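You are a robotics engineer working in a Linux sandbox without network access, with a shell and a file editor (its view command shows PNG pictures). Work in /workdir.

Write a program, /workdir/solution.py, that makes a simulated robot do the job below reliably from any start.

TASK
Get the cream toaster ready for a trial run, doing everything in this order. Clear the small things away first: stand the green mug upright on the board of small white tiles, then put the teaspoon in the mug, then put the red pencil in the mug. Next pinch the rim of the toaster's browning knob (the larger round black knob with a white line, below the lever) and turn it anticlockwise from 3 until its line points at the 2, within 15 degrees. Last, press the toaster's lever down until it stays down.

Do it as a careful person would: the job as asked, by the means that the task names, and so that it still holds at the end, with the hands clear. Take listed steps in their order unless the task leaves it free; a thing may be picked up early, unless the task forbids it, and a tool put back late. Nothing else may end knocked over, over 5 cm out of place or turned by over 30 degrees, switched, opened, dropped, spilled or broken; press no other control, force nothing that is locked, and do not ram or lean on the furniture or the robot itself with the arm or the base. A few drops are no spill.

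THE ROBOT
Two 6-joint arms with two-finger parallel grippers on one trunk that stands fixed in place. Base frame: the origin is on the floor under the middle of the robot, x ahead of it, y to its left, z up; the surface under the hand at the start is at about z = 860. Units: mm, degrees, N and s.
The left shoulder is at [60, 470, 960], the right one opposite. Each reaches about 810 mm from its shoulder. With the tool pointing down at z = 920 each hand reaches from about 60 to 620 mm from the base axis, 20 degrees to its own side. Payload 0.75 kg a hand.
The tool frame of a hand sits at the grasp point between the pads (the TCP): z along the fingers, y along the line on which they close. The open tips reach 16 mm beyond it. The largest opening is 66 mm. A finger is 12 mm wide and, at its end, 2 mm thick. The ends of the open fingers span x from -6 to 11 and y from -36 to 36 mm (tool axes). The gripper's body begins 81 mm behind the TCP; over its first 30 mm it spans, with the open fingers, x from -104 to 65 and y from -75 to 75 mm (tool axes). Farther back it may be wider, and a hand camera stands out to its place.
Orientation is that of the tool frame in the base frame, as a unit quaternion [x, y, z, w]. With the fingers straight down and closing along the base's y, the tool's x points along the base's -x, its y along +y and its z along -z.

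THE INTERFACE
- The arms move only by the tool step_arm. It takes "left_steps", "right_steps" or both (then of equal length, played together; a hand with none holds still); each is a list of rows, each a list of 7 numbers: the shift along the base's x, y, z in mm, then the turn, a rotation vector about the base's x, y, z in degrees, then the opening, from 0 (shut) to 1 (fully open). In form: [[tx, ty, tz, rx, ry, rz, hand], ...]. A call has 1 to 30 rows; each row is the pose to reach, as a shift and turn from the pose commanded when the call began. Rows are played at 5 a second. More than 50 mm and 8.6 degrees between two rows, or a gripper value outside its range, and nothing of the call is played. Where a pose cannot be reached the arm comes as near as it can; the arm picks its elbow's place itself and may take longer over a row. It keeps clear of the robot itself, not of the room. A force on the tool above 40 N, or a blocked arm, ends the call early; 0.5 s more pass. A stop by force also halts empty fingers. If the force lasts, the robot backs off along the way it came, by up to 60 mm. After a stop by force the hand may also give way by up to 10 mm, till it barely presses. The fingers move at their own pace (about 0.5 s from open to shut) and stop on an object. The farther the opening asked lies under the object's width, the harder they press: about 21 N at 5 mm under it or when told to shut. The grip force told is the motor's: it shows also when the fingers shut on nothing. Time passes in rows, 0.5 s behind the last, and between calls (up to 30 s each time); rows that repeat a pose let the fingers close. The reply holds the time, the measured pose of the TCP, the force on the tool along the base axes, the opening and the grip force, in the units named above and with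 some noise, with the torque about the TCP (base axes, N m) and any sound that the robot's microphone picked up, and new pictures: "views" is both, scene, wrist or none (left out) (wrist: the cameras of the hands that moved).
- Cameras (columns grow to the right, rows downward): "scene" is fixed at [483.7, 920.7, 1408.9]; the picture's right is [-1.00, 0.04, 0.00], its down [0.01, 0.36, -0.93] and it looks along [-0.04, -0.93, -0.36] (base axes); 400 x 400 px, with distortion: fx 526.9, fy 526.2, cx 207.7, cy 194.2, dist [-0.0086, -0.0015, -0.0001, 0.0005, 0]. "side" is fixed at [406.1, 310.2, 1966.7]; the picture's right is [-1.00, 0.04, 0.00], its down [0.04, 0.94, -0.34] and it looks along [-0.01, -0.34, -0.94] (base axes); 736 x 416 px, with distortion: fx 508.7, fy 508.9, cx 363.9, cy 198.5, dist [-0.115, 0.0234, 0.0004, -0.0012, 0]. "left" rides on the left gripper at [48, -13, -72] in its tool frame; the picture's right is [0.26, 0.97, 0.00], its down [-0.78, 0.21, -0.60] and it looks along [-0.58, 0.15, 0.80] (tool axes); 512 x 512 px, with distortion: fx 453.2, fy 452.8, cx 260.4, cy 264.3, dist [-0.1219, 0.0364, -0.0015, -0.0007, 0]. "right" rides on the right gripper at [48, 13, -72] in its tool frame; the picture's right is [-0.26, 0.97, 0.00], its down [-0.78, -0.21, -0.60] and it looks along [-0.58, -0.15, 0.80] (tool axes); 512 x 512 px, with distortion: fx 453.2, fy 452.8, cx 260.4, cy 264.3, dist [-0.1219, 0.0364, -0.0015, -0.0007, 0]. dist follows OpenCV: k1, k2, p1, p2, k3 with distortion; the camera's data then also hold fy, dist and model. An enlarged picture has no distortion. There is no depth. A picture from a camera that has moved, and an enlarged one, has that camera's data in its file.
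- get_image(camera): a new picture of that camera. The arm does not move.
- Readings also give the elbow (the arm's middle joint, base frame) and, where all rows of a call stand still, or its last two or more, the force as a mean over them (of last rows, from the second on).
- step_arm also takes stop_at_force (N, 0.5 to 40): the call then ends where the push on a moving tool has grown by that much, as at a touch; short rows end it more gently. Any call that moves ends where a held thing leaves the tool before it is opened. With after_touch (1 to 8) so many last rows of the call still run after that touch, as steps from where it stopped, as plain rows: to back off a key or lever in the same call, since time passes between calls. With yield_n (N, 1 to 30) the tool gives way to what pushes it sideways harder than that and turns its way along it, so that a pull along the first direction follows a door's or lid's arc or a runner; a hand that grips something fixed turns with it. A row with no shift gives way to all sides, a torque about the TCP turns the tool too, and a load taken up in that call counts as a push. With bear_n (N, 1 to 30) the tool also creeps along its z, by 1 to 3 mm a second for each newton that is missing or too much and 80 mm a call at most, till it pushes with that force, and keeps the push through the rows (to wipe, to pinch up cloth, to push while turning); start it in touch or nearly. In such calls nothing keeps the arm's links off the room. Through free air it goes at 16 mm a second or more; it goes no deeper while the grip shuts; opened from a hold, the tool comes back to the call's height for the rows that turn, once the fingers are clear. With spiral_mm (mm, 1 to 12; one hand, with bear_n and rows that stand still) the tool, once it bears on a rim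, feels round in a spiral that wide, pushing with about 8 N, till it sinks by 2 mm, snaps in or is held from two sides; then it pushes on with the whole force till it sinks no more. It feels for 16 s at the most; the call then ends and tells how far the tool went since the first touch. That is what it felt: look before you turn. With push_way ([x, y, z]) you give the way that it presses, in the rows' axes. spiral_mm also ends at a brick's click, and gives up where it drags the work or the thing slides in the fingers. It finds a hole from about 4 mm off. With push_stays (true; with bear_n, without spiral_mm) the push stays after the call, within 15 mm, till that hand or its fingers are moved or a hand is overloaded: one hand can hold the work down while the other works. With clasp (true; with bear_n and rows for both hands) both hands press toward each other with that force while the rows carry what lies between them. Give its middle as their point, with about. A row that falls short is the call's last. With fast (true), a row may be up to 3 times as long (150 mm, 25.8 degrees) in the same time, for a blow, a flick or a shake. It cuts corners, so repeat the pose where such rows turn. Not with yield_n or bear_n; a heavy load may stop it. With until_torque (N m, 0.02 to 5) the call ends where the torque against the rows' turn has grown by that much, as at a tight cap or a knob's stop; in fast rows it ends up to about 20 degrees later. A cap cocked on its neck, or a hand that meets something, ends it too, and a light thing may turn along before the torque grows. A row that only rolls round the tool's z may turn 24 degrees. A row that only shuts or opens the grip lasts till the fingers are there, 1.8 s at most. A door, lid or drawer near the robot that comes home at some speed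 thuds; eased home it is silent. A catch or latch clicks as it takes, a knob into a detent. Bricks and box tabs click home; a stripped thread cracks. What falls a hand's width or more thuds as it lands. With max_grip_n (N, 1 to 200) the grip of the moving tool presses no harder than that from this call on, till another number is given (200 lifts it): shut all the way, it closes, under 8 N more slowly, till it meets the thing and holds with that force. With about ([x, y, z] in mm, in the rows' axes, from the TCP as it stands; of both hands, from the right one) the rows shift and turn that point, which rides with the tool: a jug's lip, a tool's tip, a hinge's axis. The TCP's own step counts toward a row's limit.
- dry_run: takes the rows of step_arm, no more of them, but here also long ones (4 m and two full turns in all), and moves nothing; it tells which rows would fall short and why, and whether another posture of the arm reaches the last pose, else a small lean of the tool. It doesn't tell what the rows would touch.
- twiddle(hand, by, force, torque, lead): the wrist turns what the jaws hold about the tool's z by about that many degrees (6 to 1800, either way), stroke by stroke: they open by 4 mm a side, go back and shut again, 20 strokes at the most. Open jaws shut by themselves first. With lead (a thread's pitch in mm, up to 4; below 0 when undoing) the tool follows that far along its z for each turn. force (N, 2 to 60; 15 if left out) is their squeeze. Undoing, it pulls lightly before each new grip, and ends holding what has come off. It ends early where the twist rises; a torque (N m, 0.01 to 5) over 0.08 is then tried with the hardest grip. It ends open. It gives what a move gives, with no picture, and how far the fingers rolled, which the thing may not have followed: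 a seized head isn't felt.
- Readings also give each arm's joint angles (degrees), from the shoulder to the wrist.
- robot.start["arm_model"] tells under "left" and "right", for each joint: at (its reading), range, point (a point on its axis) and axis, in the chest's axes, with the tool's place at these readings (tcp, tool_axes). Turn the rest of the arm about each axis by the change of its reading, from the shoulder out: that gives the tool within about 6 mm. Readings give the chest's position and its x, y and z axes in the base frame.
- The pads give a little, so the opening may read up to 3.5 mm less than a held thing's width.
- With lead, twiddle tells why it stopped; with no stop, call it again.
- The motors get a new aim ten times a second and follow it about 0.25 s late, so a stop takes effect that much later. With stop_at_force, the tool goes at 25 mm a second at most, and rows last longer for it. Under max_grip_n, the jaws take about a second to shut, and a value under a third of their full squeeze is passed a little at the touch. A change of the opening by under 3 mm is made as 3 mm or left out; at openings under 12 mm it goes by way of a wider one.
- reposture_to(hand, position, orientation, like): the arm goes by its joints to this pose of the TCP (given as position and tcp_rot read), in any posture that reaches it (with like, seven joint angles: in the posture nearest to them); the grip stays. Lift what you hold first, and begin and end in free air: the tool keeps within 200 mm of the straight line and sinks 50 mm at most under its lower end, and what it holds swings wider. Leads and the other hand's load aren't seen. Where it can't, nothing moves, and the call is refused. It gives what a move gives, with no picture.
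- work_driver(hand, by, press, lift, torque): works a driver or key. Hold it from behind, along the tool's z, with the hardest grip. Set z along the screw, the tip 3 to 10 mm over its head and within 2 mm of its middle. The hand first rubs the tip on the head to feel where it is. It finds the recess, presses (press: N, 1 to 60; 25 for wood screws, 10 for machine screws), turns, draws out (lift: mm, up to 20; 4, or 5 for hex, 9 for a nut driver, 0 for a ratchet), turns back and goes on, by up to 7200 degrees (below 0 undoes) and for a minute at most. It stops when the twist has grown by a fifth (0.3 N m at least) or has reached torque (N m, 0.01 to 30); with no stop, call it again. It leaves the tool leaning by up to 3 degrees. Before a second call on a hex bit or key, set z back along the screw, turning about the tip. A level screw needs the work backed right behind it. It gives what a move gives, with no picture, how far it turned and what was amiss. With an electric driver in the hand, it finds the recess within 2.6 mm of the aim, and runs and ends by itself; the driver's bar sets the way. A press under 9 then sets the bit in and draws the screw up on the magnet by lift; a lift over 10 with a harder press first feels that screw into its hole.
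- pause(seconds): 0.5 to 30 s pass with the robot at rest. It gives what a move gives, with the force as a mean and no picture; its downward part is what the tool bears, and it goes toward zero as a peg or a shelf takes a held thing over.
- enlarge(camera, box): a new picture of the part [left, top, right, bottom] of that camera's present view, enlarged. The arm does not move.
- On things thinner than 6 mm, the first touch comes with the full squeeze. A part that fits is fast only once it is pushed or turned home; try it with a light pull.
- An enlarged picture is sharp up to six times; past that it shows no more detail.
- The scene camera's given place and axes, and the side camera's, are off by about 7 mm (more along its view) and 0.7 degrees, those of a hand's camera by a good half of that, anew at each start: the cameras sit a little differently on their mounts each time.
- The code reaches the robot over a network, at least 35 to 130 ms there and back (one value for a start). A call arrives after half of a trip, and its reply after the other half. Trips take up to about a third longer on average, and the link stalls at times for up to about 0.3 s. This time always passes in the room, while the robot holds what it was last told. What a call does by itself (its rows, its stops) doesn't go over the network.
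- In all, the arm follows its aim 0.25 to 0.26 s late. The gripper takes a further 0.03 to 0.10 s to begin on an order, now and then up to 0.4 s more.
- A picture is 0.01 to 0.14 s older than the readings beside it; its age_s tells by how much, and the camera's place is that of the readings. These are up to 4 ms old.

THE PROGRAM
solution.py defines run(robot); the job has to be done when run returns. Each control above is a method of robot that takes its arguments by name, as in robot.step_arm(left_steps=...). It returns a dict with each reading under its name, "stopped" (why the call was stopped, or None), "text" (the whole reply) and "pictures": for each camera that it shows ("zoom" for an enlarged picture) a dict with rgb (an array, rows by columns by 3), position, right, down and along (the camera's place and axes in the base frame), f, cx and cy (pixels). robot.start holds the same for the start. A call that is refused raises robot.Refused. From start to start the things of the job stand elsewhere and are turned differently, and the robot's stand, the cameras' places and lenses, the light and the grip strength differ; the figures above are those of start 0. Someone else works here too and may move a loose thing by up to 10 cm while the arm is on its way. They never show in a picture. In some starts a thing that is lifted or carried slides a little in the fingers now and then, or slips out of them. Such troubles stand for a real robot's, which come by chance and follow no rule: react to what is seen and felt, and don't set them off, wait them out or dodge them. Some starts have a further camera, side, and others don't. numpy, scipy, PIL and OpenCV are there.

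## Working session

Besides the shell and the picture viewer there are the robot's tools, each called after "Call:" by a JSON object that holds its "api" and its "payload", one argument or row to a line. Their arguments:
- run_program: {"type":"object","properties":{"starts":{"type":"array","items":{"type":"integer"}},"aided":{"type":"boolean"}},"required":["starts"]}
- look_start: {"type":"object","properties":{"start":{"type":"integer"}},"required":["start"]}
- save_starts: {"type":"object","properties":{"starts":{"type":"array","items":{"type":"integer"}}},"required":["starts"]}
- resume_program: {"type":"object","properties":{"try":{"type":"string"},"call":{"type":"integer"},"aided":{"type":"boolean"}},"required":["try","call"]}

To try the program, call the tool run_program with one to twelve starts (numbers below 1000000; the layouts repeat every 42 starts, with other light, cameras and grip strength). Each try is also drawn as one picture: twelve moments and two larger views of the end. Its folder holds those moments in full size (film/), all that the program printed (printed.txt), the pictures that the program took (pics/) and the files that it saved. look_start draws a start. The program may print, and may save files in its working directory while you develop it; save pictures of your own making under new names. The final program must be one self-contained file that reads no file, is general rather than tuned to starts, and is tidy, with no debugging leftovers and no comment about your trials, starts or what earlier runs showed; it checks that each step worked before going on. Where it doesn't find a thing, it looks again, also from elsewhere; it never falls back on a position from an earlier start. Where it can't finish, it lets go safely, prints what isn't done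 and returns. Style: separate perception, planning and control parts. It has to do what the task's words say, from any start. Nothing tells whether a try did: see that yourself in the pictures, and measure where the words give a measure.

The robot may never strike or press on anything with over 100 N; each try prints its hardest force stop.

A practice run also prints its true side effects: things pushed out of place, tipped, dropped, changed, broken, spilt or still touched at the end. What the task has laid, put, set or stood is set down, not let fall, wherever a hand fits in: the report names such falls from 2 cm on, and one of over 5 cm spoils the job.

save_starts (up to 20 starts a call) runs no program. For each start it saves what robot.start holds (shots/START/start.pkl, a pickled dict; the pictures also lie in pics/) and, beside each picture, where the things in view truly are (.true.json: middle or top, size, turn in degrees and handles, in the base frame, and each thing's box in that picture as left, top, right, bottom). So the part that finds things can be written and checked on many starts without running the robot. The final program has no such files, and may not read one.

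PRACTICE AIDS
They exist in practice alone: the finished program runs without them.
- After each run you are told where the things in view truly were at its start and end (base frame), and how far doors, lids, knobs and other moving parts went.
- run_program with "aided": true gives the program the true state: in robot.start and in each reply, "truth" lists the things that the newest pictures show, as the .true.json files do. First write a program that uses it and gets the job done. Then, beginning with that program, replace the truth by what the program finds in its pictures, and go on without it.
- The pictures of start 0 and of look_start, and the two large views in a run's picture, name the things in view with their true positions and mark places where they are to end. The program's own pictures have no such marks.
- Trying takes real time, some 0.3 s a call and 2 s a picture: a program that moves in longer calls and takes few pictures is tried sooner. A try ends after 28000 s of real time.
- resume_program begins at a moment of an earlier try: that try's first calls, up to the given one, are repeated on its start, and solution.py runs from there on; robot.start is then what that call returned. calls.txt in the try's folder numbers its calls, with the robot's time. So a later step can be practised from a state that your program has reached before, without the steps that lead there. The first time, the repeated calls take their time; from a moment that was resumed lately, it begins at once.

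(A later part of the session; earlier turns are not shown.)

```bash
cd /workdir; cat src/p2_vision.py
```

```text
# ======================================================================================================
# Perception
# ======================================================================================================

def camera_pose(picture):
    pose = shift(*picture["position"])
    pose[:3, :3] = Rotation.from_matrix(np.c_[picture["right"], picture["down"], picture["along"]]).as_matrix()
    return pose


def swivelled(camera, seen, true):
    """A camera's pose, turned on the spot so that what it placed at one point comes to lie at another."""
    rotation = Rotation.align_vectors(true - origin(camera), seen - origin(camera))[0]
    return stepped(camera, np.r_[0, 0, 0, rotation.as_rotvec(degrees=True)])


def finger_corners(opening):
    """Corners of both fingers in the tool frame, with a small margin."""
    sections = ((17, -3.5, 9.5, -1.2, 3.5), (-30, -22, 21, 1, 21), (-46, -28, 31, 2, 25))
    finger = np.array([(x, opening / 2 + y, z) for z, *sides in sections for x in sides[:2] for y in sides[2:]])
    return [finger, finger * (1, -1, 1)]


class View:
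    """An undistorted picture, its camera's pose, and colour cues measured against the bench's wood.

    The list of tints gathers the wood's colour in all pictures of the same camera.
    """

    def __init__(self, picture, pose, tints, hidden=()):
        self.pose = pose
        self.focal = np.array([picture["f"], picture.get("fy", picture["f"])])
        self.centre = np.array([picture["cx"], picture["cy"]])
        matrix = np.vstack([np.c_[np.diag(self.focal), self.centre], (0, 0, 1)])
        distortion = np.array(picture.get("dist", np.zeros(5)), float)
        self.rgb = cv2.undistort(picture["rgb"], matrix, distortion).astype(np.float32)
        self.valid = (cv2.undistort(np.ones(self.rgb.shape[:2], np.float32), matrix, distortion) > 0.99).astype(np.uint8)
        for corners in hidden:
            cv2.fillConvexPoly(self.valid, cv2.convexHull(self.project(corners).astype(np.int32)), 0)
        self.cues = self._colour_cues(tints)

    def _colour_cues(self, tints):
        red, green, blue = np.moveaxis(np.log(cv2.GaussianBlur(self.rgb, (0, 0), 0.8) + 4), -1, 0)
        warmth, greenness = red - blue, green - (red + blue) / 2
        wood = (np.abs(warmth - 0.53) < 0.24) & (np.abs(greenness - 0.06) < 0.07) & (green > 4.3) & (self.valid > 0)
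        enough = wood.sum() > 2000
        if enough:
            tints.append((np.median(warmth[wood]), np.median(greenness[wood])))
        tint = np.median(tints or [(0.5, 0.06)], 0)
        warmth, greenness = warmth - tint[0], greenness - tint[1]
        light = green - (np.median(green[wood]) if enough else 5.0)
        grey = ramp(-warmth, 0.08, 0.24) * ramp(greenness, 0.2, 0.1)
        white = grey * ramp(light, -0.15, 0.1)
        dent, ridge = (cv2.morphologyEx(light, kind, np.ones((11, 11), np.uint8))
                       for kind in (cv2.MORPH_BLACKHAT, cv2.MORPH_TOPHAT))
        cues = {"grey": grey,
                "white": white,
                "groove": ramp(dent, 0.04, 0.12) * white,
                "streak": ramp(dent + ridge, 0.08, 0.2),
                "green": ramp(greenness, 0.06, 0.22),
                "red": ramp(-greenness, 0.08, 0.25),
                "dark": ramp(-light, 0.2, 0.8),
                "seen": np.ones_like(grey)}
        return {name: (cue * self.valid).astype(np.float32) for name, cue in cues.items()}

    @property
    def eye(self):
        return origin(self.pose)

    def project(self, points):
        local = (points - self.eye) @ self.pose[:3, :3]
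        return np.clip(local[..., :2] / np.maximum(local[..., 2:], 1.0), -9, 9) * self.focal + self.centre

    def pixels_per_mm(self, point):
        return self.focal[0] / norm(point - self.eye)

    def sample(self, image, points):
        """An image's values where points in space show in it; zero outside."""
        pixels = self.project(points).astype(np.float32).reshape(-1, points.shape[-2], 2)
        parts = [cv2.remap(image, pixels[i:i + 30000], None, cv2.INTER_LINEAR) for i in range(0, len(pixels), 30000)]
        return np.concatenate(parts).reshape(points.shape[:-1])

    def shows(self, points):
        return self.sample(self.cues["seen"], points) > 0.9


def scores(view, pattern, poses, blur=0.0, count=None):
    """How well a pattern, a list of (cue, weight, points), fits at each pose."""
    sigma = max(0.3, blur * view.pixels_per_mm(np.median(origin(poses), 0)))
    total = 0.0
    for cue, weight, points in pattern:
        image = cv2.GaussianBlur(view.cues[cue], (0, 0), sigma)
        some = points[np.random.default_rng(0).permutation(len(points))[:count]]
        parts = np.array_split(poses, 1 + len(poses) * len(some) // 500000)
        total = total + weight * np.concatenate([view.sample(image, carry(part, some)).mean(1) for part in parts])
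    return total


def search(view, pattern, area, ground, yaws, step):
    """The level pose on the ground at which a pattern fits best, and its score, found from coarse to fine.

    Without yaws, the pattern's x axis is kept turned towards the camera.
    """
    def poses(trials):
        x, y, yaw = trials.T
        return placed(x, y, ground(x, y), yaw if len(yaws) else np.degrees(np.arctan2(view.eye[1] - y, view.eye[0] - x)))

    spots = grid(np.arange(area[0], area[1] + 1e-6, step), np.arange(area[2], area[3] + 1e-6, step), [0])
    if len(spots) > 400:
        spots = spots[view.shows(carry(poses(spots), pattern[0][2][::7])).any(1)]
    if not len(spots):
        return None, 0.0
    trials = (spots[:, None] + grid([0], [0], yaws if len(yaws) else [0])).reshape(-1, 3)
    stride = np.array([step, step, yaws[1] - yaws[0] if len(yaws) else 0])
    around = grid(*[(-1, 0, 1) if size else (0,) for size in stride])
    count, keep = 40, 150
    while True:
        fits = scores(view, pattern, poses(trials), stride[0] / 3, count)
        best = trials[np.argsort(-fits)[:keep]]
        if stride[0] < 0.3:
            return poses(best)[0], fits.max()
        stride = stride * 0.6
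        trials = np.unique((best[:, None] + around * stride).reshape(-1, 3).round(3), axis=0)
        count, keep = count * 3, max(3, keep // 3)


def level(height):
    """A ground of one height."""
    return lambda x, y: np.full(np.shape(x), height)


def area_around(point, reach):
    return point[0] - reach, point[0] + reach, point[1] - reach, point[1] + reach


# ------------------------------------------------------------------------------------------ tile board

def find_board(view, area, _ground=None):
    points = grid(np.arange(-140, 141, 7), np.arange(-112, 113, 7), [0])
    inside = (np.abs(points[:, :2]) < np.array(BOARD_HALF) - 3).all(1)
    joints = np.vstack([grid(np.array([-0.5, 0.5]) * TILE_PITCH[0], np.arange(-84, 85, 4), [0]),
                        grid(np.arange(-112, 113, 4), np.array([-0.5, 0.5]) * TILE_PITCH[1], [0])])
    pattern = [("white", 0.5, points[inside]), ("white", -0.3, points[~inside]),
               ("groove", 0.8, joints), ("groove", -0.8, points[inside])]
    return search(view, pattern, area, level(BENCH + BOARD_HEIGHT), np.arange(0, 180, 8), 11)


def tile_edges():
    """Points along the edges of all tiles, and the directions that lead off the tiles there."""
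    half = (np.array([*TILE_PITCH, GROUT]) - GROUT) / 2
    middles = grid((-1, 0, 1), (-1, 0, 1), [0]) * (*TILE_PITCH, 0)
    sides = np.array([(1, 0, 0), (-1, 0, 0), (0, 1, 0), (0, -1, 0)], float)
    edges = [(middle + (side + side[[1, 0, 2]] * along) * half, side)
             for middle in middles for side in sides for along in np.linspace(-0.76, 0.76, 8)]
    return map(np.array, zip(*edges))


def measure_board(view, board):
    """All six freedoms of the board's pose, fitted to the edges of its tiles; None if they do not fit."""
    points, normals = tile_edges()
    blue = cv2.GaussianBlur(view.rgb[..., 2], (0, 0), 0.7) * view.valid
    white = np.percentile(view.sample(blue, carry(board, 0.8 * points)), 80)
    for reach in (16, 10, 6, 3, 2, 2):
        offsets = np.arange(-reach - 0.6, reach + 0.61, 0.2)
        lines = carry(board, points[:, None] + normals[:, None] * offsets[:, None])
        profile = view.sample(blue, lines)
        inner, outer = profile[:, :-6], profile[:, 6:]
        fall = (inner - outer) * (inner > 0.65 * white) * (outer > 0.35 * white) * view.shows(lines).all(1)[:, None]
        rating = np.minimum(fall, 0.06 * white) * np.exp(-(offsets[3:-3] / reach) ** 2) if reach > 3 else fall
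        found = fall.max(1) > 0.03 * white
        if found.sum() < 130:
            return None
        edges = lines[np.arange(len(lines)), rating.argmax(1) + 3][found]

        def misfit(step):
            eye, *seen = carry(inverse(board @ from_step(step)), np.vstack([view.eye, edges]))
            rays = np.array(seen) - eye
            hits = eye - rays * (eye[2] / rays[:, 2:])
            return np.r_[((hits - points[found]) * normals[found]).sum(1), step * reach / (60, 60, 60, 15, 15, 15)]

        fit = least_squares(misfit, np.zeros(6), loss="cauchy", f_scale=reach / 6, max_nfev=12)
        board = board @ from_step(fit.x)
    return board if (np.abs(fit.fun[:-6]) < 0.6).sum() > 125 else None


# ------------------------------------------------------------------------------------------ mug

def rings(radii, heights, count=48):
    """Points on level circles round the z axis."""
    radius, height, angle = grid(radii, heights, np.linspace(0, 2 * np.pi, count, endpoint=False)).T
    return np.c_[radius * np.cos(angle), radius * np.sin(angle), height]


def rim_pattern():
    lip, glaze = rings((34.5, 35.5, 36.5), [MUG_HEIGHT]), rings((38, 38.7), [MUG_HEIGHT - 0.7])
    return [("green", 0.5, glaze), ("grey", -0.3, glaze), ("grey", 0.2, lip), ("green", -0.3, lip)]


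def find_rim(view, mug, reach):
    """The mug's rim near a pose, even if partly hidden: the pose that fits, and the share of the lip that shows there."""
    pose, _ = search(view, rim_pattern(), area_around(origin(mug), reach), level(mug[2, 3]), (), 2)
    lip, beyond = (carry(pose, rings([radius], [MUG_HEIGHT])) for radius in (36, 39))
    blue = cv2.GaussianBlur(view.rgb[..., 2], (0, 0), 0.7)
    in_view = view.shows(lip) & view.shows(beyond)
    bright = (view.sample(blue, lip) > 1.1 * view.sample(blue, beyond)) & (view.sample(view.cues["grey"], lip) > 0.5)
    return shift(*(origin(pose) - origin(mug))) @ mug, (bright & in_view).sum() / max(in_view.sum(), 16)


def find_mug(view, area, ground):
    """An upright mug: grey inside its rim, green on the rim's outer edge and on the wall that faces the camera."""
    inside, wall = rings((10, 22, 32), [MUG_HEIGHT], 16), rings([MUG_RADIUS], np.arange(12, 90, 12), 24)
    wall = wall[wall[:, 0] > 0.4 * MUG_RADIUS]
    beside = grid([0], (-56, -48, 48, 56), np.arange(30, 100, 12))
    body = [("grey", 0.3, inside), ("green", -0.5, inside), ("green", 0.3, wall), ("grey", -0.2, wall), ("green", -0.2, beside)]
    pose, score = search(view, body + rim_pattern(), area, ground, (), 4)
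    if pose is None:
        return None, 0.0
    pose, _ = find_rim(view, pose, 4)
    return pose @ turn("z", handle_yaw(view, pose)), score


def handle_yaw(view, mug):
    """The way the handle points, from the green that shows beside the mug's body."""
    yaws = np.arange(0, 360, 5.0)
    arc = np.radians(np.arange(-70, 71, 10))
    handle = np.c_[40 + 33 * np.cos(arc), 0 * arc, 52 + 30 * np.sin(arc)]
    total = 0.0
    for aside, weight, expected in ((-3, 1, 0.5), (3, 1, 0.5), (-20, -0.5, 0), (20, -0.5, 0)):
        points = carry(mug @ turn("z", yaws), handle + (0, aside, 0))
        rays = (points - view.eye)[..., None, :]
        levels = mug[2, 3] + np.linspace(0, MUG_HEIGHT, 12)[:, None]
        crossings = view.eye + rays * (levels - view.eye[2]) / rays[..., 2:]
        beside = norm(crossings[..., :2] - origin(mug)[:2]).min(-1) > MUG_RADIUS + 2
        total = total + weight * ((view.sample(view.cues["green"], points) - expected) * beside * view.shows(points)).sum(1)
    return yaws[total.argmax()]


# ------------------------------------------------------------------------------------------ spoon and pencil

def find_stick(stick, view, area, ground):
    """A long thin thing lying on a surface, with free surface along both its sides."""
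    shape, yaws = stick.shape, np.arange(0, 360 / len(stick.likenesses), 7.5)
    along, across = grid(np.arange(shape[0, 0] - 8, shape[-1, 0] + 8.1, 2.0), np.linspace(-1, 1, 9)).T
    half, height = (np.interp(along, shape[:, 0], shape[:, column]) for column in (1, 2))
    within = (along >= shape[0, 0]) & (along <= shape[-1, 0])
    body = np.c_[along, 0.85 * across * half, height]
    beside = np.c_[along, np.sign(across) * (half + 7 * np.abs(across)), height][across != 0]
    ends = np.vstack([body[~within]] * 2)
    return search(view, [(stick.cue, 1.0, body[within]), (stick.cue, -2.0, np.vstack([beside, ends]))], area, ground, yaws, 8)


def stick_lies_at(stick, view, pose):
    """Whether the part of a stick that is in view shows at about a pose."""
    along = np.arange(stick.shape[0, 0] + 6, stick.shape[-1, 0] - 5, 2)
    spine = np.c_[along, 0 * along, np.interp(along, stick.shape[:, 0], stick.shape[:, 2])]
    aside, yaw = grid(np.arange(-8, 8.1, 1), np.arange(-6, 6.1, 2)).T
    points = carry(pose @ placed(0, aside, 0, yaw), spine)
    return (view.sample(view.cues[stick.cue], points).sum(1) / np.maximum(view.shows(points).sum(1), 8)).max() > 0.5


def stick_inside(view, mug, cue):
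    """How clearly a line of some cue leads from the mug's floor up to its rim."""
    floor = rings((0, 10, 19, 27), [MUG_FLOOR + 4], 16)[:, None, None]
    lines = floor + (rings([32], [MUG_HEIGHT], 90)[:, None] - floor) * np.linspace(0, 1, 24)[:, None]
    points = carry(mug, lines.reshape(-1, 24, 3))
    rays = points - view.eye
    entries = view.eye + rays * (mug[2, 3] + MUG_HEIGHT - view.eye[2]) / rays[..., 2:]
    open_to_view = (norm(entries[..., :2] - origin(mug)[:2]) < 31) & view.shows(points)
    spacing = norm(entries[:, -1] - entries[:, 0]) / 23
    covered = (view.sample(view.cues[cue], points) * open_to_view).sum(1) * spacing
    return (covered / np.maximum(open_to_view.sum(1) * spacing, 30)).max()


def bare(view, points):
    """Whether points on the bench show plain wood."""
    return view.shows(points) & (np.max([view.sample(view.cues[cue], points) for cue in ("grey", "green", "red")], 0) < 0.6)


# ------------------------------------------------------------------------------------------ toaster

def disc(depths, aside, radii):
    """Points on circles round an axis like the knob's, in the toaster's frame."""
    return rings(radii, depths, 24)[:, [2, 0, 1]] + (0, aside, KNOB_HEIGHT)


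def outline(eye, corners, gap):
    """Points just inside and just outside the silhouette of a convex part, as seen from an eye."""
    middle = corners.mean(0)
    axis = (middle - eye) / norm(middle - eye)
    flat = eye + (corners - eye) * ((middle - eye) @ axis / ((corners - eye) @ axis))[:, None]
    first = np.cross(axis, (0, 0, 1))
    angles = np.linspace(0, 2 * np.pi, 36, endpoint=False)[:, None]
    normals = (np.cos(angles) * first + np.sin(angles) * np.cross(axis, first)) / norm(first)
    rim = flat[(flat @ normals.T).argmax(0)]
    return [np.vstack([rim + sign * share * gap * normals for share in (0.3, 0.65, 1)]) for sign in (-1, 1)]


def find_toaster_top(view, area, ground):
    """The toaster roughly, by the two dark slots in its pale top."""
    points = grid(np.arange(-108, 109, 6), np.arange(-66, 67, 4), [0])
    along, aside = np.abs(points[:, :2]).T
    slots, border = (along < 80) & (np.abs(aside - 28) < 14), (along > 92) | (aside > 54)
    points += (*TOASTER_MIDDLE, TOASTER_HEIGHT)
    walls = grid(np.arange(-90, 91, 30), (-70, 70), (-90, -60, -30)) + (*TOASTER_MIDDLE, TOASTER_HEIGHT)
    pattern = [("dark", 0.6, points[slots]), ("dark", -0.9, points[border]), ("white", 0.2, points[border]),
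               ("white", 0.2, walls), ("dark", -0.3, walls)]
    return search(view, pattern, area, ground, np.arange(-40, 41, 10), 10)


def find_toaster(view, area, ground):
    """The toaster, by the dark knob, button and lever slot on its pale front."""
    def slot(asides):
        return grid([TOASTER_FACE], LEVER_ASIDE + np.array(asides), np.arange(96, 140, 3))

    knob, button = disc([1], 0, (3, 7)), disc([4], BUTTON_ASIDE, (1, 3.5))
    front = np.vstack([grid([TOASTER_FACE], (-10, 4, 56, 70), np.arange(66, 140, 8)),
                       grid([TOASTER_FACE], (24, 32, 40), np.arange(28, 62, 4))])
    rough = [("dark", 0.3, knob), ("dark", 0.2, button), ("dark", 0.3, slot((-2, 0, 2))), ("dark", -0.8, front),
             ("dark", -0.4, disc([TOASTER_FACE], BUTTON_ASIDE, (11, 14))), ("white", 0.2, front)]
    pose, score = search(view, rough, area, ground, np.arange(-40, 41, 10), 8)
    for reach in () if pose is None else (10, 4):
        eye = carry(inverse(pose), [view.eye])[0]
        parts = [(0.45, outline(eye, disc((KNOB_FRONT + 0.5, TOASTER_FACE), 0, [KNOB_RADIUS]), 2.5)),
                 (0.3, outline(eye, disc((3, TOASTER_FACE), BUTTON_ASIDE, [6.2]), 2.5)),
                 (0.25, (slot((-3, -2, -1, 1, 2, 3)), slot((-6, -5, -4, 4, 5, 6))))]
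        fine = [("dark", sign * weight, points) for weight, pair in parts for sign, points in zip((1, -1), pair)]
        pose, score = search(view, fine, area_around(origin(pose), reach), ground, yaw_of(pose) + np.arange(-12, 13, 3), 2)
    return pose, score


def knob_angle(view, toaster):
    """Where the knob's white line points, clockwise from the top; None if it does not show."""
    angle, aside, up = grid(np.arange(0, 360, 2), np.arange(-2, 2.1, 0.5), np.arange(-2, 2.1, 0.5)).T
    poses = toaster @ shift(KNOB_FRONT - 1.5, aside, KNOB_HEIGHT + up) @ turn("x", angle)
    line = grid([0], (-0.7, 0, 0.7), np.linspace(5.2, 9.8, 8))
    flanks = np.vstack([grid([0], (-2.1, 2.1), np.linspace(4.5, 9, 8)), grid([0], (-1, 0, 1), (2, 3.2))])
    light = cv2.GaussianBlur(view.rgb[..., 2], (0, 0), 0.6) * view.valid
    bright, dark = view.sample(light, carry(poses, line)).mean(1), view.sample(light, carry(poses, flanks))
    best = ((bright - 0.7 * dark.mean(1) - 0.3 * dark.max(1)) * (1 - 0.02 * (aside ** 2 + up ** 2))).argmax()
    return angle[best] if bright[best] > 1.4 * dark[best].mean() else None


def lever_drop(view, toaster):
    """How far the lever stands under its top position; None if it does not show."""
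    drops = np.arange(-4, LEVER_TRAVEL + 10, 2.0)
    wings = grid((LEVER_FRONT + 4, -6, 0), LEVER_ASIDE + np.array([-13, -10, 10, 13]), (LEVER_TOP - 3, LEVER_TOP - 8))
    darkness = view.sample(view.cues["dark"], carry(toaster @ shift(z=-drops), wings)).mean(1)
    return np.average(drops, weights=darkness ** 4) if darkness.max() > 0.5 else None


# ------------------------------------------------------------------------------------------ calibration

OFFSET_SPREAD = np.array([1.2, 0.5, 0.5, 2.5, 2.0, 2.5])
MOUNT_SPREAD = np.array([3.0, 3.0, 3.0, 0.35, 0.35, 0.35])


def calibrate(chains, sightings, board):
    """Fit each arm's joint offsets and camera mount, and the board's pose, to sightings of the board.

    A sighting is (chain, joint readings, board's pose in the camera frame). Returns the board and each misfit.
    """
    spread = np.r_[np.tile(np.r_[OFFSET_SPREAD, MOUNT_SPREAD], len(chains)), 50, 50, 10]
    groups = [[s[1:] for s in sightings if s[0] is chain] for chain in chains]

    def board_at(x):
        return board @ placed(x[-3], x[-2], 0, x[-1])

    def misfits(x):
        steps = []
        for chain, group, errors in zip(chains, groups, x[:-3].reshape(-1, 12)):
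            if group:
                joints, seen = map(np.array, zip(*group))
                cameras = chain.forward(joints + errors[:6]) @ chain.nominal_mount @ from_step(errors[6:])
                steps.append(step_between(board_at(x), cameras @ seen) * (1, 1, 1, 3, 3, 3))
        return np.vstack(steps)

    x = np.zeros(len(spread))
    for scale in (10.0, 1.5):
        x = least_squares(lambda x: np.r_[misfits(x).ravel(), 0.6 * x / spread], x, loss="cauchy", f_scale=scale,
                          x_scale=spread, max_nfev=25).x
    for chain, errors in zip(chains, x[:-3].reshape(-1, 12)):
        chain.offsets, chain.mount = errors[:6], chain.nominal_mount @ from_step(errors[6:])
    return board_at(x), norm(misfits(x))
```

```bash
cd /workdir; cat src/p3_plan.py src/p3b_grasps.py
```

```text
# ======================================================================================================
# Planning
# ======================================================================================================

UPPER_ARM = (59.55, 0.0, 300.0)
FOREARM = 300.0
HAND = 199.8
FULL_OPENING = 66.0
JOINT_LOW = np.array([-60, -75, 28, -165, 15, -168.0])
JOINT_HIGH = np.array([120, 66, 150, 165, 108, 168.0])
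JOINT_EFFORT = np.array([1.0, 1.0, 0.7, 0.5, 0.5, 0.3])
UPPER_ARM_BALLS, ARM_BALLS = 4, 11
PARKED = np.array([-35, -35, 100, 0, 90, 0.0])


def finger_balls(opening):
    """Centre and radius of balls that cover both fingers, in the tool frame."""
    finger = ((0, 1, 11, 6), (0, 4, -2, 9), (-8, 9, -22, 11), (8, 9, -22, 11), (-15, 13, -46, 14), (16, 13, -46, 14))
    return [(x, side * (opening / 2 + y), z, r) for side in (-1, 1) for x, y, z, r in finger]


class Chain:
    """Kinematics and shape of one arm, with the corrections found by calibration."""

    def __init__(self, side, mount):
        self.sign = 1 if side == "right" else -1
        self.shoulder = shift(60, -470 * self.sign, 960)
        self.nominal_mount = self.mount = mount
        self.offsets = np.zeros(6)

    def frames(self, joints):
        """Poses of the upper arm, the forearm and the tool."""
        q1, q2, q3, q4, q5, q6 = np.moveaxis(joints, -1, 0)
        upper = self.shoulder @ turn("z", self.sign * q1) @ turn("y", q2)
        fore = upper @ shift(*UPPER_ARM) @ turn("y", q3 - 90)
        wrist = fore @ shift(FOREARM) @ turn("x", self.sign * q4) @ turn("y", q5) @ turn("x", self.sign * q6)
        return upper, fore, wrist @ shift(HAND) @ turn("y", 90.0)

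    def forward(self, joints):
        return self.frames(joints)[2]

    def solve(self, pose):
        """Joint angles for tool poses, elbow up and wrist unflipped; NaN where a pose is too far."""
        x, y, z = np.moveaxis(origin(pose) - HAND * pose[..., :3, 2] - origin(self.shoulder), -1, 0)
        radius, length = np.hypot(x, y), np.hypot(UPPER_ARM[0], UPPER_ARM[2])
        span = np.hypot(radius, z)
        with np.errstate(invalid="ignore"):
            rise = np.arctan2(z, radius) + np.arccos((length ** 2 + span ** 2 - FOREARM ** 2) / (2 * length * span))
        azimuth = np.degrees(np.arctan2(y, x))
        lean = np.degrees(np.arctan2(UPPER_ARM[2], UPPER_ARM[0]) - rise)
        dip = np.degrees(np.arctan2(length * np.sin(rise) - z, radius - length * np.cos(rise)))
        rest = turn("y", -dip) @ turn("z", -azimuth) @ pose @ turn("y", -90.0)
        twist = np.degrees(np.arctan2(rest[..., 1, 0], -rest[..., 2, 0]))
        bend = np.degrees(np.arccos(np.clip(rest[..., 0, 0], -1, 1)))
        roll = np.degrees(np.arctan2(rest[..., 0, 1], rest[..., 0, 2]))
        return np.stack([self.sign * azimuth, lean, dip - lean + 90, self.sign * twist, bend, self.sign * roll], -1)

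    def balls(self, joints, opening, load=()):
        """Centres and radii of balls that cover the arm, and which of them may come down to the bench."""
        body = [(x, y, -88, 17) for x in (-11, 13) for y in (-62, -37, -12, 12, 37, 62)]
        body += [(57, 13 * self.sign, -81, 14), (35, 13 * self.sign, -88, 9), (-62, 0, -122, 20)]
        body += [(-87, y, -113, 25) for y in (-8, 8)] + [(0, 0, -120, 32), (0, 0, -160, 35), (0, 0, -200, 38)]
        low = finger_balls(opening) + list(load)
        parts = [grid([0], [0], np.linspace(100, 300, UPPER_ARM_BALLS), [45]),
                 grid(np.linspace(0, 270, ARM_BALLS - UPPER_ARM_BALLS), [0], [0], [34]), np.array(body + low, float)]
        centres = np.concatenate([carry(frame, part[:, :3]) for frame, part in zip(self.frames(joints), parts)], -2)
        radii = np.vstack(parts)[:, 3]
        return centres, radii, np.arange(len(radii)) >= len(radii) - len(low)

    def gravity(self, joints):
        """Rough torques of the arm's own weight about its joints, in N m."""
        upper, fore, tool = self.frames(joints)
        elbow, wrist = origin(fore), origin(tool) - HAND * tool[:3, 2]
        masses = ((0.79, carry(upper, [(21, 0, 226)])[0]), (0.74, carry(fore, [(188, 0, 0)])[0]),
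                  (0.96, carry(tool, [(-17, 0, -100)])[0]))
        bend = (fore @ turn("x", self.sign * joints[3]))[:3, 1]
        hinges = ((origin(upper), upper[:3, 1], 0), (elbow, upper[:3, 1], 1), (wrist, self.sign * fore[:3, 0], 2),
                  (wrist, bend, 2))
        torques = [sum(np.cross(at - pivot, (0, 0, -9.81e-3 * mass)) @ axis for mass, at in masses[first:])
                   for pivot, axis, first in hinges]
        return np.array([0, *torques, 0])


def within_limits(joints):
    return ((joints >= JOINT_LOW) & (joints <= JOINT_HIGH)).all(-1)


def effort(start, end):
    return norm((end - start) * JOINT_EFFORT)


class Block:
    """An upright box with rounded corners, from the bench up to a height; with no sides left, a cylinder."""

    def __init__(self, pose, half, top, rounding=0.0):
        self.to_local, self.half, self.top, self.rounding = inverse(pose), np.array(half) - rounding, top, rounding

    def distance(self, points):
        beyond = np.abs(carry(self.to_local, points)[..., :2]) - self.half
        aside = norm(np.maximum(beyond, 0)) + np.minimum(beyond.max(-1), 0) - self.rounding
        above = points[..., 2] - self.top
        return np.hypot(np.maximum(aside, 0), np.maximum(above, 0)) + np.minimum(np.maximum(aside, above), 0)


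class Room:
    """What an arm has to keep clear of: named blocks, and a floor that lies above the low things."""

    def __init__(self, blocks, floor):
        self.blocks, self.floor = blocks, floor

    def without(self, *names, floor=None):
        return Room({name: block for name, block in self.blocks.items() if name not in names}, floor or self.floor)

    def distance(self, points):
        return np.min([block.distance(points) for block in self.blocks.values()], 0)

    def clearance(self, chain, joints, opening, load=(), reaching=False):
        """Least distance to anything; when reaching, the fingers and their load may go below the floor."""
        centres, radii, low = chain.balls(joints, opening, load)
        gaps = np.where(low & reaching, np.inf, centres[..., 2] - self.floor)
        gaps[..., :UPPER_ARM_BALLS] = np.inf
        from_column = norm(centres[..., ARM_BALLS:, :2] - origin(chain.shoulder)[:2]) - 90
        gaps[..., ARM_BALLS:] = np.minimum(gaps[..., ARM_BALLS:], from_column)
        return (np.minimum(gaps, self.distance(centres)) - radii).min(-1)

    def in_sight(self, eyes, target):
        """Whether the lines from the eyes to a target pass by all blocks that do not hold the target."""
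        line = target + (eyes[:, None] - target) * np.linspace(0.1, 1, 12)[:, None]
        others = [block for block in self.blocks.values() if block.distance(target[None])[0] > 0]
        return np.all([np.ones(len(eyes), bool)] + [block.distance(line).min(1) > 8 for block in others], 0)


def room_around(chain, poses, filled):
    """The room around an arm, with the other arm parked; until the tall things are found, it stays above them all."""
    idle = shift(60, 470 * chain.sign) @ turn("z", -chain.sign * PARKED[0])
    blocks = {"arm": Block(idle @ shift(80), (230, 95), 2000, 80)}
    if "board" in poses:
        blocks["board"] = Block(poses["board"], BOARD_HALF, BENCH + BOARD_HEIGHT)
    if "toaster" in poses:
        blocks["toaster"] = Block(poses["toaster"] @ shift(*TOASTER_MIDDLE), TOASTER_HALF, BENCH + TOASTER_HEIGHT, 30)
        blocks["knobs"] = Block(poses["toaster"] @ shift(2, 28), (7, 40), BENCH + KNOB_HEIGHT + KNOB_RADIUS)
        blocks["lever"] = Block(poses["toaster"] @ shift(0, LEVER_ASIDE), (-LEVER_FRONT, 17), BENCH + LEVER_TOP)
    if "mug" in poses:
        rim = poses["mug"][2, 3] + MUG_HEIGHT
        blocks["mug"] = Block(poses["mug"], (MUG_RADIUS,) * 2, rim, MUG_RADIUS)
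        blocks["handle"] = Block(poses["mug"] @ shift(55), (MUG_HANDLE - 55, 7), rim - 8)
        if filled:
            blocks["contents"] = Block(poses["mug"], (MUG_RADIUS + filled / 2,) * 2, rim + filled, MUG_RADIUS + filled / 2)
    unknown = TOASTER_HEIGHT if "toaster" not in poses else BOARD_HEIGHT + MUG_HEIGHT if "mug" not in poses else CLUTTER
    return Room(blocks, BENCH + unknown)


def plan_route(chain, room, start, goal, opening, load=(), margin=18.0):
    """Corners of a path through joint space that keeps clear of the room."""
    ends = room.clearance(chain, np.array([start, goal]), opening, load)

    def clear(corners):
        path = np.vstack([np.linspace(a, b, 2 + int(effort(a, b) / 2.5)) for a, b in zip(corners, corners[1:])])
        needed = np.minimum(margin, np.minimum(ends[0] + effort(start, path), ends[1] + effort(goal, path)) - 4)
        return (room.clearance(chain, path, opening, load) >= needed).all()

    if clear([start, goal]):
        return np.array([start, goal])
    rng = np.random.default_rng(0)
    for shares, spread in (([0.5], 12), ([0.5], 25), ([0.1, 0.9], 15), ([0.1, 0.9], 30)):
        middles = start + np.array(shares)[:, None] * (goal - start)
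        vias = middles + rng.normal((0, -spread / 2, 0, 0, 0, 0), spread, (300, len(shares), 6))
        vias = vias[within_limits(vias).all(1)]
        vias = vias[(room.clearance(chain, vias, opening, load) > margin).all(1)]
        routes = [np.vstack([start, via, goal]) for via in vias]
        for route in sorted(routes, key=lambda route: effort(route[:-1], route[1:]).sum())[:60]:
            if clear(route):
                return route
    raise Setback("no free path for the arm")


def plan_line(chain, start, end, pitch=8.0):
    """Joint angles along the straight way between two tool poses."""
    step = step_between(start, end)
    count = 2 + int(max(norm(step[:3]), 3 * norm(step[3:])) / pitch)
    path = chain.solve(np.array([stepped(start, step * share) for share in np.linspace(0, 1, count)]))
    if not (np.abs(np.diff(path, axis=0)) < 20).all():
        raise Setback("the arm cannot follow a straight line there")
    return path


def eased(chain, corners, speed):
    """Postures, one for each row, along the corners of a joint path; the pace eases in and out."""
    fine = np.vstack([np.linspace(a, b, 8, endpoint=False) for a, b in zip(corners, corners[1:])] + [corners[-1]])
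    lengths = np.maximum(norm(np.diff(origin(chain.forward(fine)), axis=0)), 4 * np.abs(np.diff(fine, axis=0)).max(1))
    marks = np.r_[0, np.cumsum(lengths)]
    shares = np.linspace(0, 1, 2 + int(1.3 * marks[-1] * 5 / speed))[1:]
    ways = marks[-1] * (shares - 0.6 * np.sin(2 * np.pi * shares) / (2 * np.pi))
    return np.stack([np.interp(ways, marks, column) for column in fine.T], 1)


def viewpoints(chain, room, points, wish):
    """Postures that show some points, and how far each falls short of the wish (distance, elevation, azimuths)."""
    target, (distance, elevation, azimuths) = points.mean(0), wish
    spans = ((0.85 * distance, distance + 220), (max(10, elevation - 35), min(88, elevation + 25)), azimuths,
             (0, 360), (-20, 2), (-10, 10))
    rng = np.random.default_rng(int(1000 * np.abs(target).sum()))
    far, steep, azimuth, roll, raised, aside = (rng.uniform(*span, 20000) for span in spans)
    cameras = shift(*target) @ pointing(azimuth, steep, roll) @ shift(z=-far) @ turn("x", raised) @ turn("y", aside)
    joints = chain.solve(cameras @ inverse(chain.mount))
    good = np.flatnonzero(within_limits(joints))[:2000]
    good = good[(room.clearance(chain, joints[good], FULL_OPENING) > 22) & room.in_sight(origin(cameras[good]), target)]

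    rays = carry(inverse(cameras[good]), points)
    rays /= norm(rays)[..., None]
    balls = np.array(finger_balls(FULL_OPENING))
    centres = carry(inverse(chain.mount), balls[:, :3])
    covered = (rays @ centres.T > np.sqrt(norm(centres) ** 2 - (balls[:, 3] + 3) ** 2)).any(-1)
    outside = np.abs(rays[..., :2]).max(-1) > 0.5 * rays[..., 2]
    lost = (covered | outside).mean(1)
    return joints[good], 0.4 * np.abs(far[good] - distance) + 1.2 * np.abs(steep[good] - elevation) + 400 * lost


def most_telling(chain, candidates, taken, board):
    """How much a sighting of the board from each candidate posture would add to the calibration."""
    joints = np.vstack([candidates, *taken])

    def seen(errors):
        cameras = chain.forward(joints + errors[:6]) @ chain.mount @ from_step(errors[6:12])
        return inverse(cameras) @ board @ placed(*errors[12:14], 0, errors[14])

    spread = np.r_[OFFSET_SPREAD, MOUNT_SPREAD, 10, 10, 2]
    slopes = np.stack([step_between(seen(0 * spread), seen(error)) * (1, 1, 1, 3, 3, 3) for error in np.diag(spread)], -1)
    news = np.swapaxes(slopes, 1, 2) @ slopes / 0.6 ** 2
    return np.linalg.slogdet(np.eye(len(spread)) + news[len(candidates):].sum(0) + news[:len(candidates)])[1]



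# ------------------------------------------------------------------------------------------ holds

DOWN = turn("y", 180.0)
FROM_TIPS = shift(-3, 0, -16)       # leads from the middle of the fingers' ends to the TCP
RIM_OPENING, STICK_OPENING, KNOB_OPENING = 32.0, 36.0, 42.0
CARRY_HEIGHT = BENCH + CLUTTER + 20
RELAY_COST = 70.0                   # a stick is laid down on the way if the direct plan costs more

Plan = namedtuple("Plan", "cost hold stations")     # the tool's pose in a thing's frame, and that thing's poses


def strain(chain, room, poses, opening, load=()):
    """Cost of sequences of tool poses: it grows near obstacles, joint limits and full stretch; infinite beyond them."""
    joints = chain.solve(poses)
    slack = np.minimum(joints - JOINT_LOW, JOINT_HIGH - joints).min((-2, -1))
    cost, fits = np.full(slack.shape, np.inf), slack > 0
    gap = room.clearance(chain, joints[fits], opening, load, reaching=True).min(-1)
    way = effort(joints[fits][:, :-1], joints[fits][:, 1:]).sum(-1)
    stretch = np.maximum(54 - joints[fits][..., 2].min(-1), 0)
    cost[fits] = np.where(gap > 3, 200 / np.maximum(gap, 3) + 80 / (slack[fits] + 3) + way / 15 + stretch ** 2 / 8, np.inf)
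    return cost


def cheapest(costs):
    index = np.unravel_index(costs.argmin(), costs.shape)
    return costs[index], *index


def hovering(pose):
    """Where the hand waits above a tool pose, with that place in its camera's view."""
    return raised(backed(pose, 30), 28)


def from_above(poses, short=8):
    """The way down to each tool pose, ending a little short of it."""
    return np.stack([hovering(poses), raised(poses, 28), raised(poses, short)], -3)


def plan_mug_move(chain, room, mug, goal):
    """Pinch the mug's wall at the rim and carry it low to a goal.

    To reach far, the hand tilts along the wall; beyond that it leans across it, and the mug leans along at first.
    """
    around, side, tilt, lean = grid(np.arange(45, 316, 10), (-90, 90), np.arange(-48, 49, 6), np.arange(0, 41, 8)).T
    on_wall = turn("z", around) @ shift(MUG_RADIUS - MUG_WALL / 2 - (tilt / 28) ** 2, 0, MUG_HEIGHT - 8)
    holds = (on_wall @ turn("z", side) @ DOWN @ shift(tilt / 5.5, 0, 10 - np.abs(tilt) / 10)
             @ turn("y", tilt) @ FROM_TIPS)
    shares = np.array([0, 0, 0.25, 0.5, 0.75, 1, 1])
    leaning = on_wall[:, None] @ turn("y", lean[:, None] * ramp(shares, 0.7, 0)) @ inverse(on_wall)[:, None]
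    picking = strain(chain, room, from_above(mug @ leaning[:, 0] @ holds, 0), RIM_OPENING) + (tilt / 9) ** 2 + lean
    some = np.argsort(picking)[:100]

    x, y, _ = (origin(mug) + shares[:, None] * (goal - origin(mug))).T
    z = np.r_[mug[2, 3], [CARRY_HEIGHT] * 5, goal[2]]
    stations = placed(x, y, z, yaw_of(mug) + np.arange(-120, 121, 10)[:, None] * shares) @ leaning[some, None]
    outline = np.vstack([rings([MUG_RADIUS], (10, 90), 12), (MUG_HANDLE, 0, 50)])
    around_mug = room.without("handle", "board")
    gaps = around_mug.distance(carry(stations, outline)).min((-2, -1))
    brushing = 8 * np.maximum(min(around_mug.distance(carry(mug, outline)).min(), 20) - gaps, 0)
    carrying = strain(chain, room.without("handle"), stations @ holds[some, None, None], RIM_OPENING)
    cost, hold, way = cheapest(picking[some, None] + carrying + brushing)
    return Plan(cost, holds[some[hold]], stations[hold, way])


def stick_holds(pinch, rolls=(0,), cants=(0,)):
    """Fingertips on the surface, across a stick; unrolled, the hand's camera looks towards its front end.

    The hand tilts along the stick and cants across it. Returns the holds and how awkward each is.
    """
    roll, tilt, cant = grid(rolls, np.arange(-40, 41, 10), cants).T
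    low_corner = 5 * np.abs(np.sin(np.radians(tilt))) + STICK_OPENING / 2 * np.abs(np.sin(np.radians(cant)))
    holds = shift(pinch, 0, low_corner) @ turn("x", cant) @ turn("z", roll) @ DOWN @ turn("y", tilt) @ FROM_TIPS
    return holds, (tilt / 15) ** 2 + 1.5 * np.abs(cant)


def stick_balls(stick, hold):
    """Balls that cover a held stick, in the tool frame."""
    centres = carry(inverse(hold), grid(np.linspace(-stick.half, stick.half, 8), [0], [stick.axis]))
    return np.c_[centres, np.full(len(centres), 12.0)]


def stick_picks(chain, room, stick, poses, holds):
    """Cost of taking a stick at each pose, for each of its likenesses and each hold."""
    alike = poses[..., None, :, :] @ turn("z", np.array(stick.likenesses, float))
    return strain(chain, room, from_above(alike[..., None, :, :] @ holds), STICK_OPENING)


def plan_insertion(chain, room, stick, hold, mug):
    """Lower a held stick, front end first, from above the mug to its floor."""
    azimuth, lean = grid(np.arange(0, 360, 10), np.arange(-20, 21, 5)).T
    heights = np.array([MUG_HEIGHT + 30, MUG_HEIGHT / 2, MUG_FLOOR + 4])
    aside = -44 * np.tan(np.radians(lean))[:, None] * (0, 0.5, 1)
    stations = (shift(*origin(mug)) @ turn("z", azimuth[:, None]) @ shift(aside, 0, heights)
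                @ turn("y", 90 + lean[:, None]) @ shift(-stick.half, 0, -stick.axis))
    cost, way = cheapest(strain(chain, room, stations @ hold, STICK_OPENING) + (lean / 8) ** 2)
    return Plan(cost, hold, stations[way])


def direct_costs(chain, room, stick, poses, mug):
    """Cost of bringing a stick from each pose into the mug, by likeness and hold, and the insertion for each hold."""
    holds, awkward = stick_holds(stick.pinch)
    insertions = [plan_insertion(chain, room, stick, hold, mug) for hold in holds]
    return stick_picks(chain, room, stick, poses, holds) + awkward + [plan.cost for plan in insertions], insertions


def plan_stick_move(chain, room, stick, pose, mug):
    """Take a stick so that the same hand can put it in the mug; the first station is where it lies."""
    costs, insertions = direct_costs(chain, room, stick, pose, mug)
    cost, like, hold = cheapest(costs)
    return Plan(cost, insertions[hold].hold, [pose @ turn("z", stick.likenesses[like]), *insertions[hold].stations])


def free_places(room, stick, poses):
    """Poses for a stick on the bench, between the things that are known to stand on it and clear of them."""
    corners = [origin(pose) for pose in poses.values()] + list(carry(poses["toaster"], grid((20, 250), (-40, 100), [0])))
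    sides = ConvexHull(np.array(corners)[:, :2]).equations
    x, y, yaw = grid(np.arange(*WORK_AREA[:2], 25), np.arange(*WORK_AREA[2:], 25), np.arange(0, 360, 30)).T
    places = placed(x, y, BENCH, yaw)
    points = carry(places, grid(np.linspace(-stick.half, stick.half, 7), [0], [0]))
    inside = (points[..., :2] @ sides[:, :2].T + sides[:, 2]).max((1, 2)) < 25
    return places[inside & (room.distance(points).min(1) > 25)]


def plan_stick_relay(chain, room, stick, pose, places, onward):
    """Lay a stick down at one of some places, given the cost of going on from each."""
    options = [stick_holds(pinch, (0, 180), (-20, -10, 0, 10, 20)) for pinch in (-25, 8)]
    holds, awkward = map(np.concatenate, zip(*options))
    picking = stick_picks(chain, room, stick, pose, holds) + awkward
    some = np.argsort(picking.min(0))[:16]
    laying = stick_picks(chain, room, stick._replace(likenesses=(0,)), places, holds[some])
    way = norm(origin(places) - origin(pose)) / 30
    cost, place, like, hold = cheapest(picking[:, some] + laying + (onward + way)[:, None, None])
    return Plan(cost, holds[some[hold]], [pose @ turn("z", stick.likenesses[like]), places[place]])


def plan_knob_stroke(chain, room, toaster, by):
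    """Pinch the knob's rim, coming down at a slant, and turn it clockwise by an angle."""
    pitch, middle, roll = grid(np.arange(12, 45, 2), np.arange(-40, 41, 4), (0, 180)).T
    holds = turn("x", middle - by / 2) @ shift(TOASTER_FACE - 4 - pitch / 16) @ pointing(0, pitch, roll) @ FROM_TIPS
    stations = toaster @ shift(z=KNOB_HEIGHT) @ turn("x", np.linspace(0, by, 5))
    turning = shift(-8) @ stations @ holds[:, None]
    poses = np.concatenate([backed(turning[:, :1], 35), turning, backed(turning[:, -1:], 35)], 1)
    cost, hold = cheapest(strain(chain, room, poses, KNOB_OPENING) + (pitch / 12) ** 2)
    return Plan(cost, holds[hold], stations)


def plan_knob_turn(chain, room, toaster, by):
    """The whole turn in one stroke or, where that is a stretch, its first half."""
    whole, half = (plan_knob_stroke(chain, room, toaster, share * by) for share in (1, 0.5))
    return whole if whole.cost < half.cost + 10 else half._replace(cost=half.cost + 10)


def plan_lever_press(chain, room, toaster):
    """Push the lever's paddle straight down with the shut fingertips."""
    azimuth, pitch, roll = grid(np.arange(-30, 31, 10), np.arange(35, 66, 5), (0, 180)).T
    holds = shift(LEVER_FRONT + 12.5, 0, 5 * np.cos(np.radians(pitch))) @ pointing(azimuth, pitch, roll) @ FROM_TIPS
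    stations = toaster @ shift(0, LEVER_ASIDE, LEVER_TOP - np.array([-20, 0, LEVER_TRAVEL / 2, LEVER_TRAVEL + 5]))
    cost, hold = cheapest(strain(chain, room, stations @ holds[:, None], 0.0) + ((pitch - 52) / 8) ** 2 + (azimuth / 12) ** 2)
    return Plan(cost, holds[hold], stations)
```

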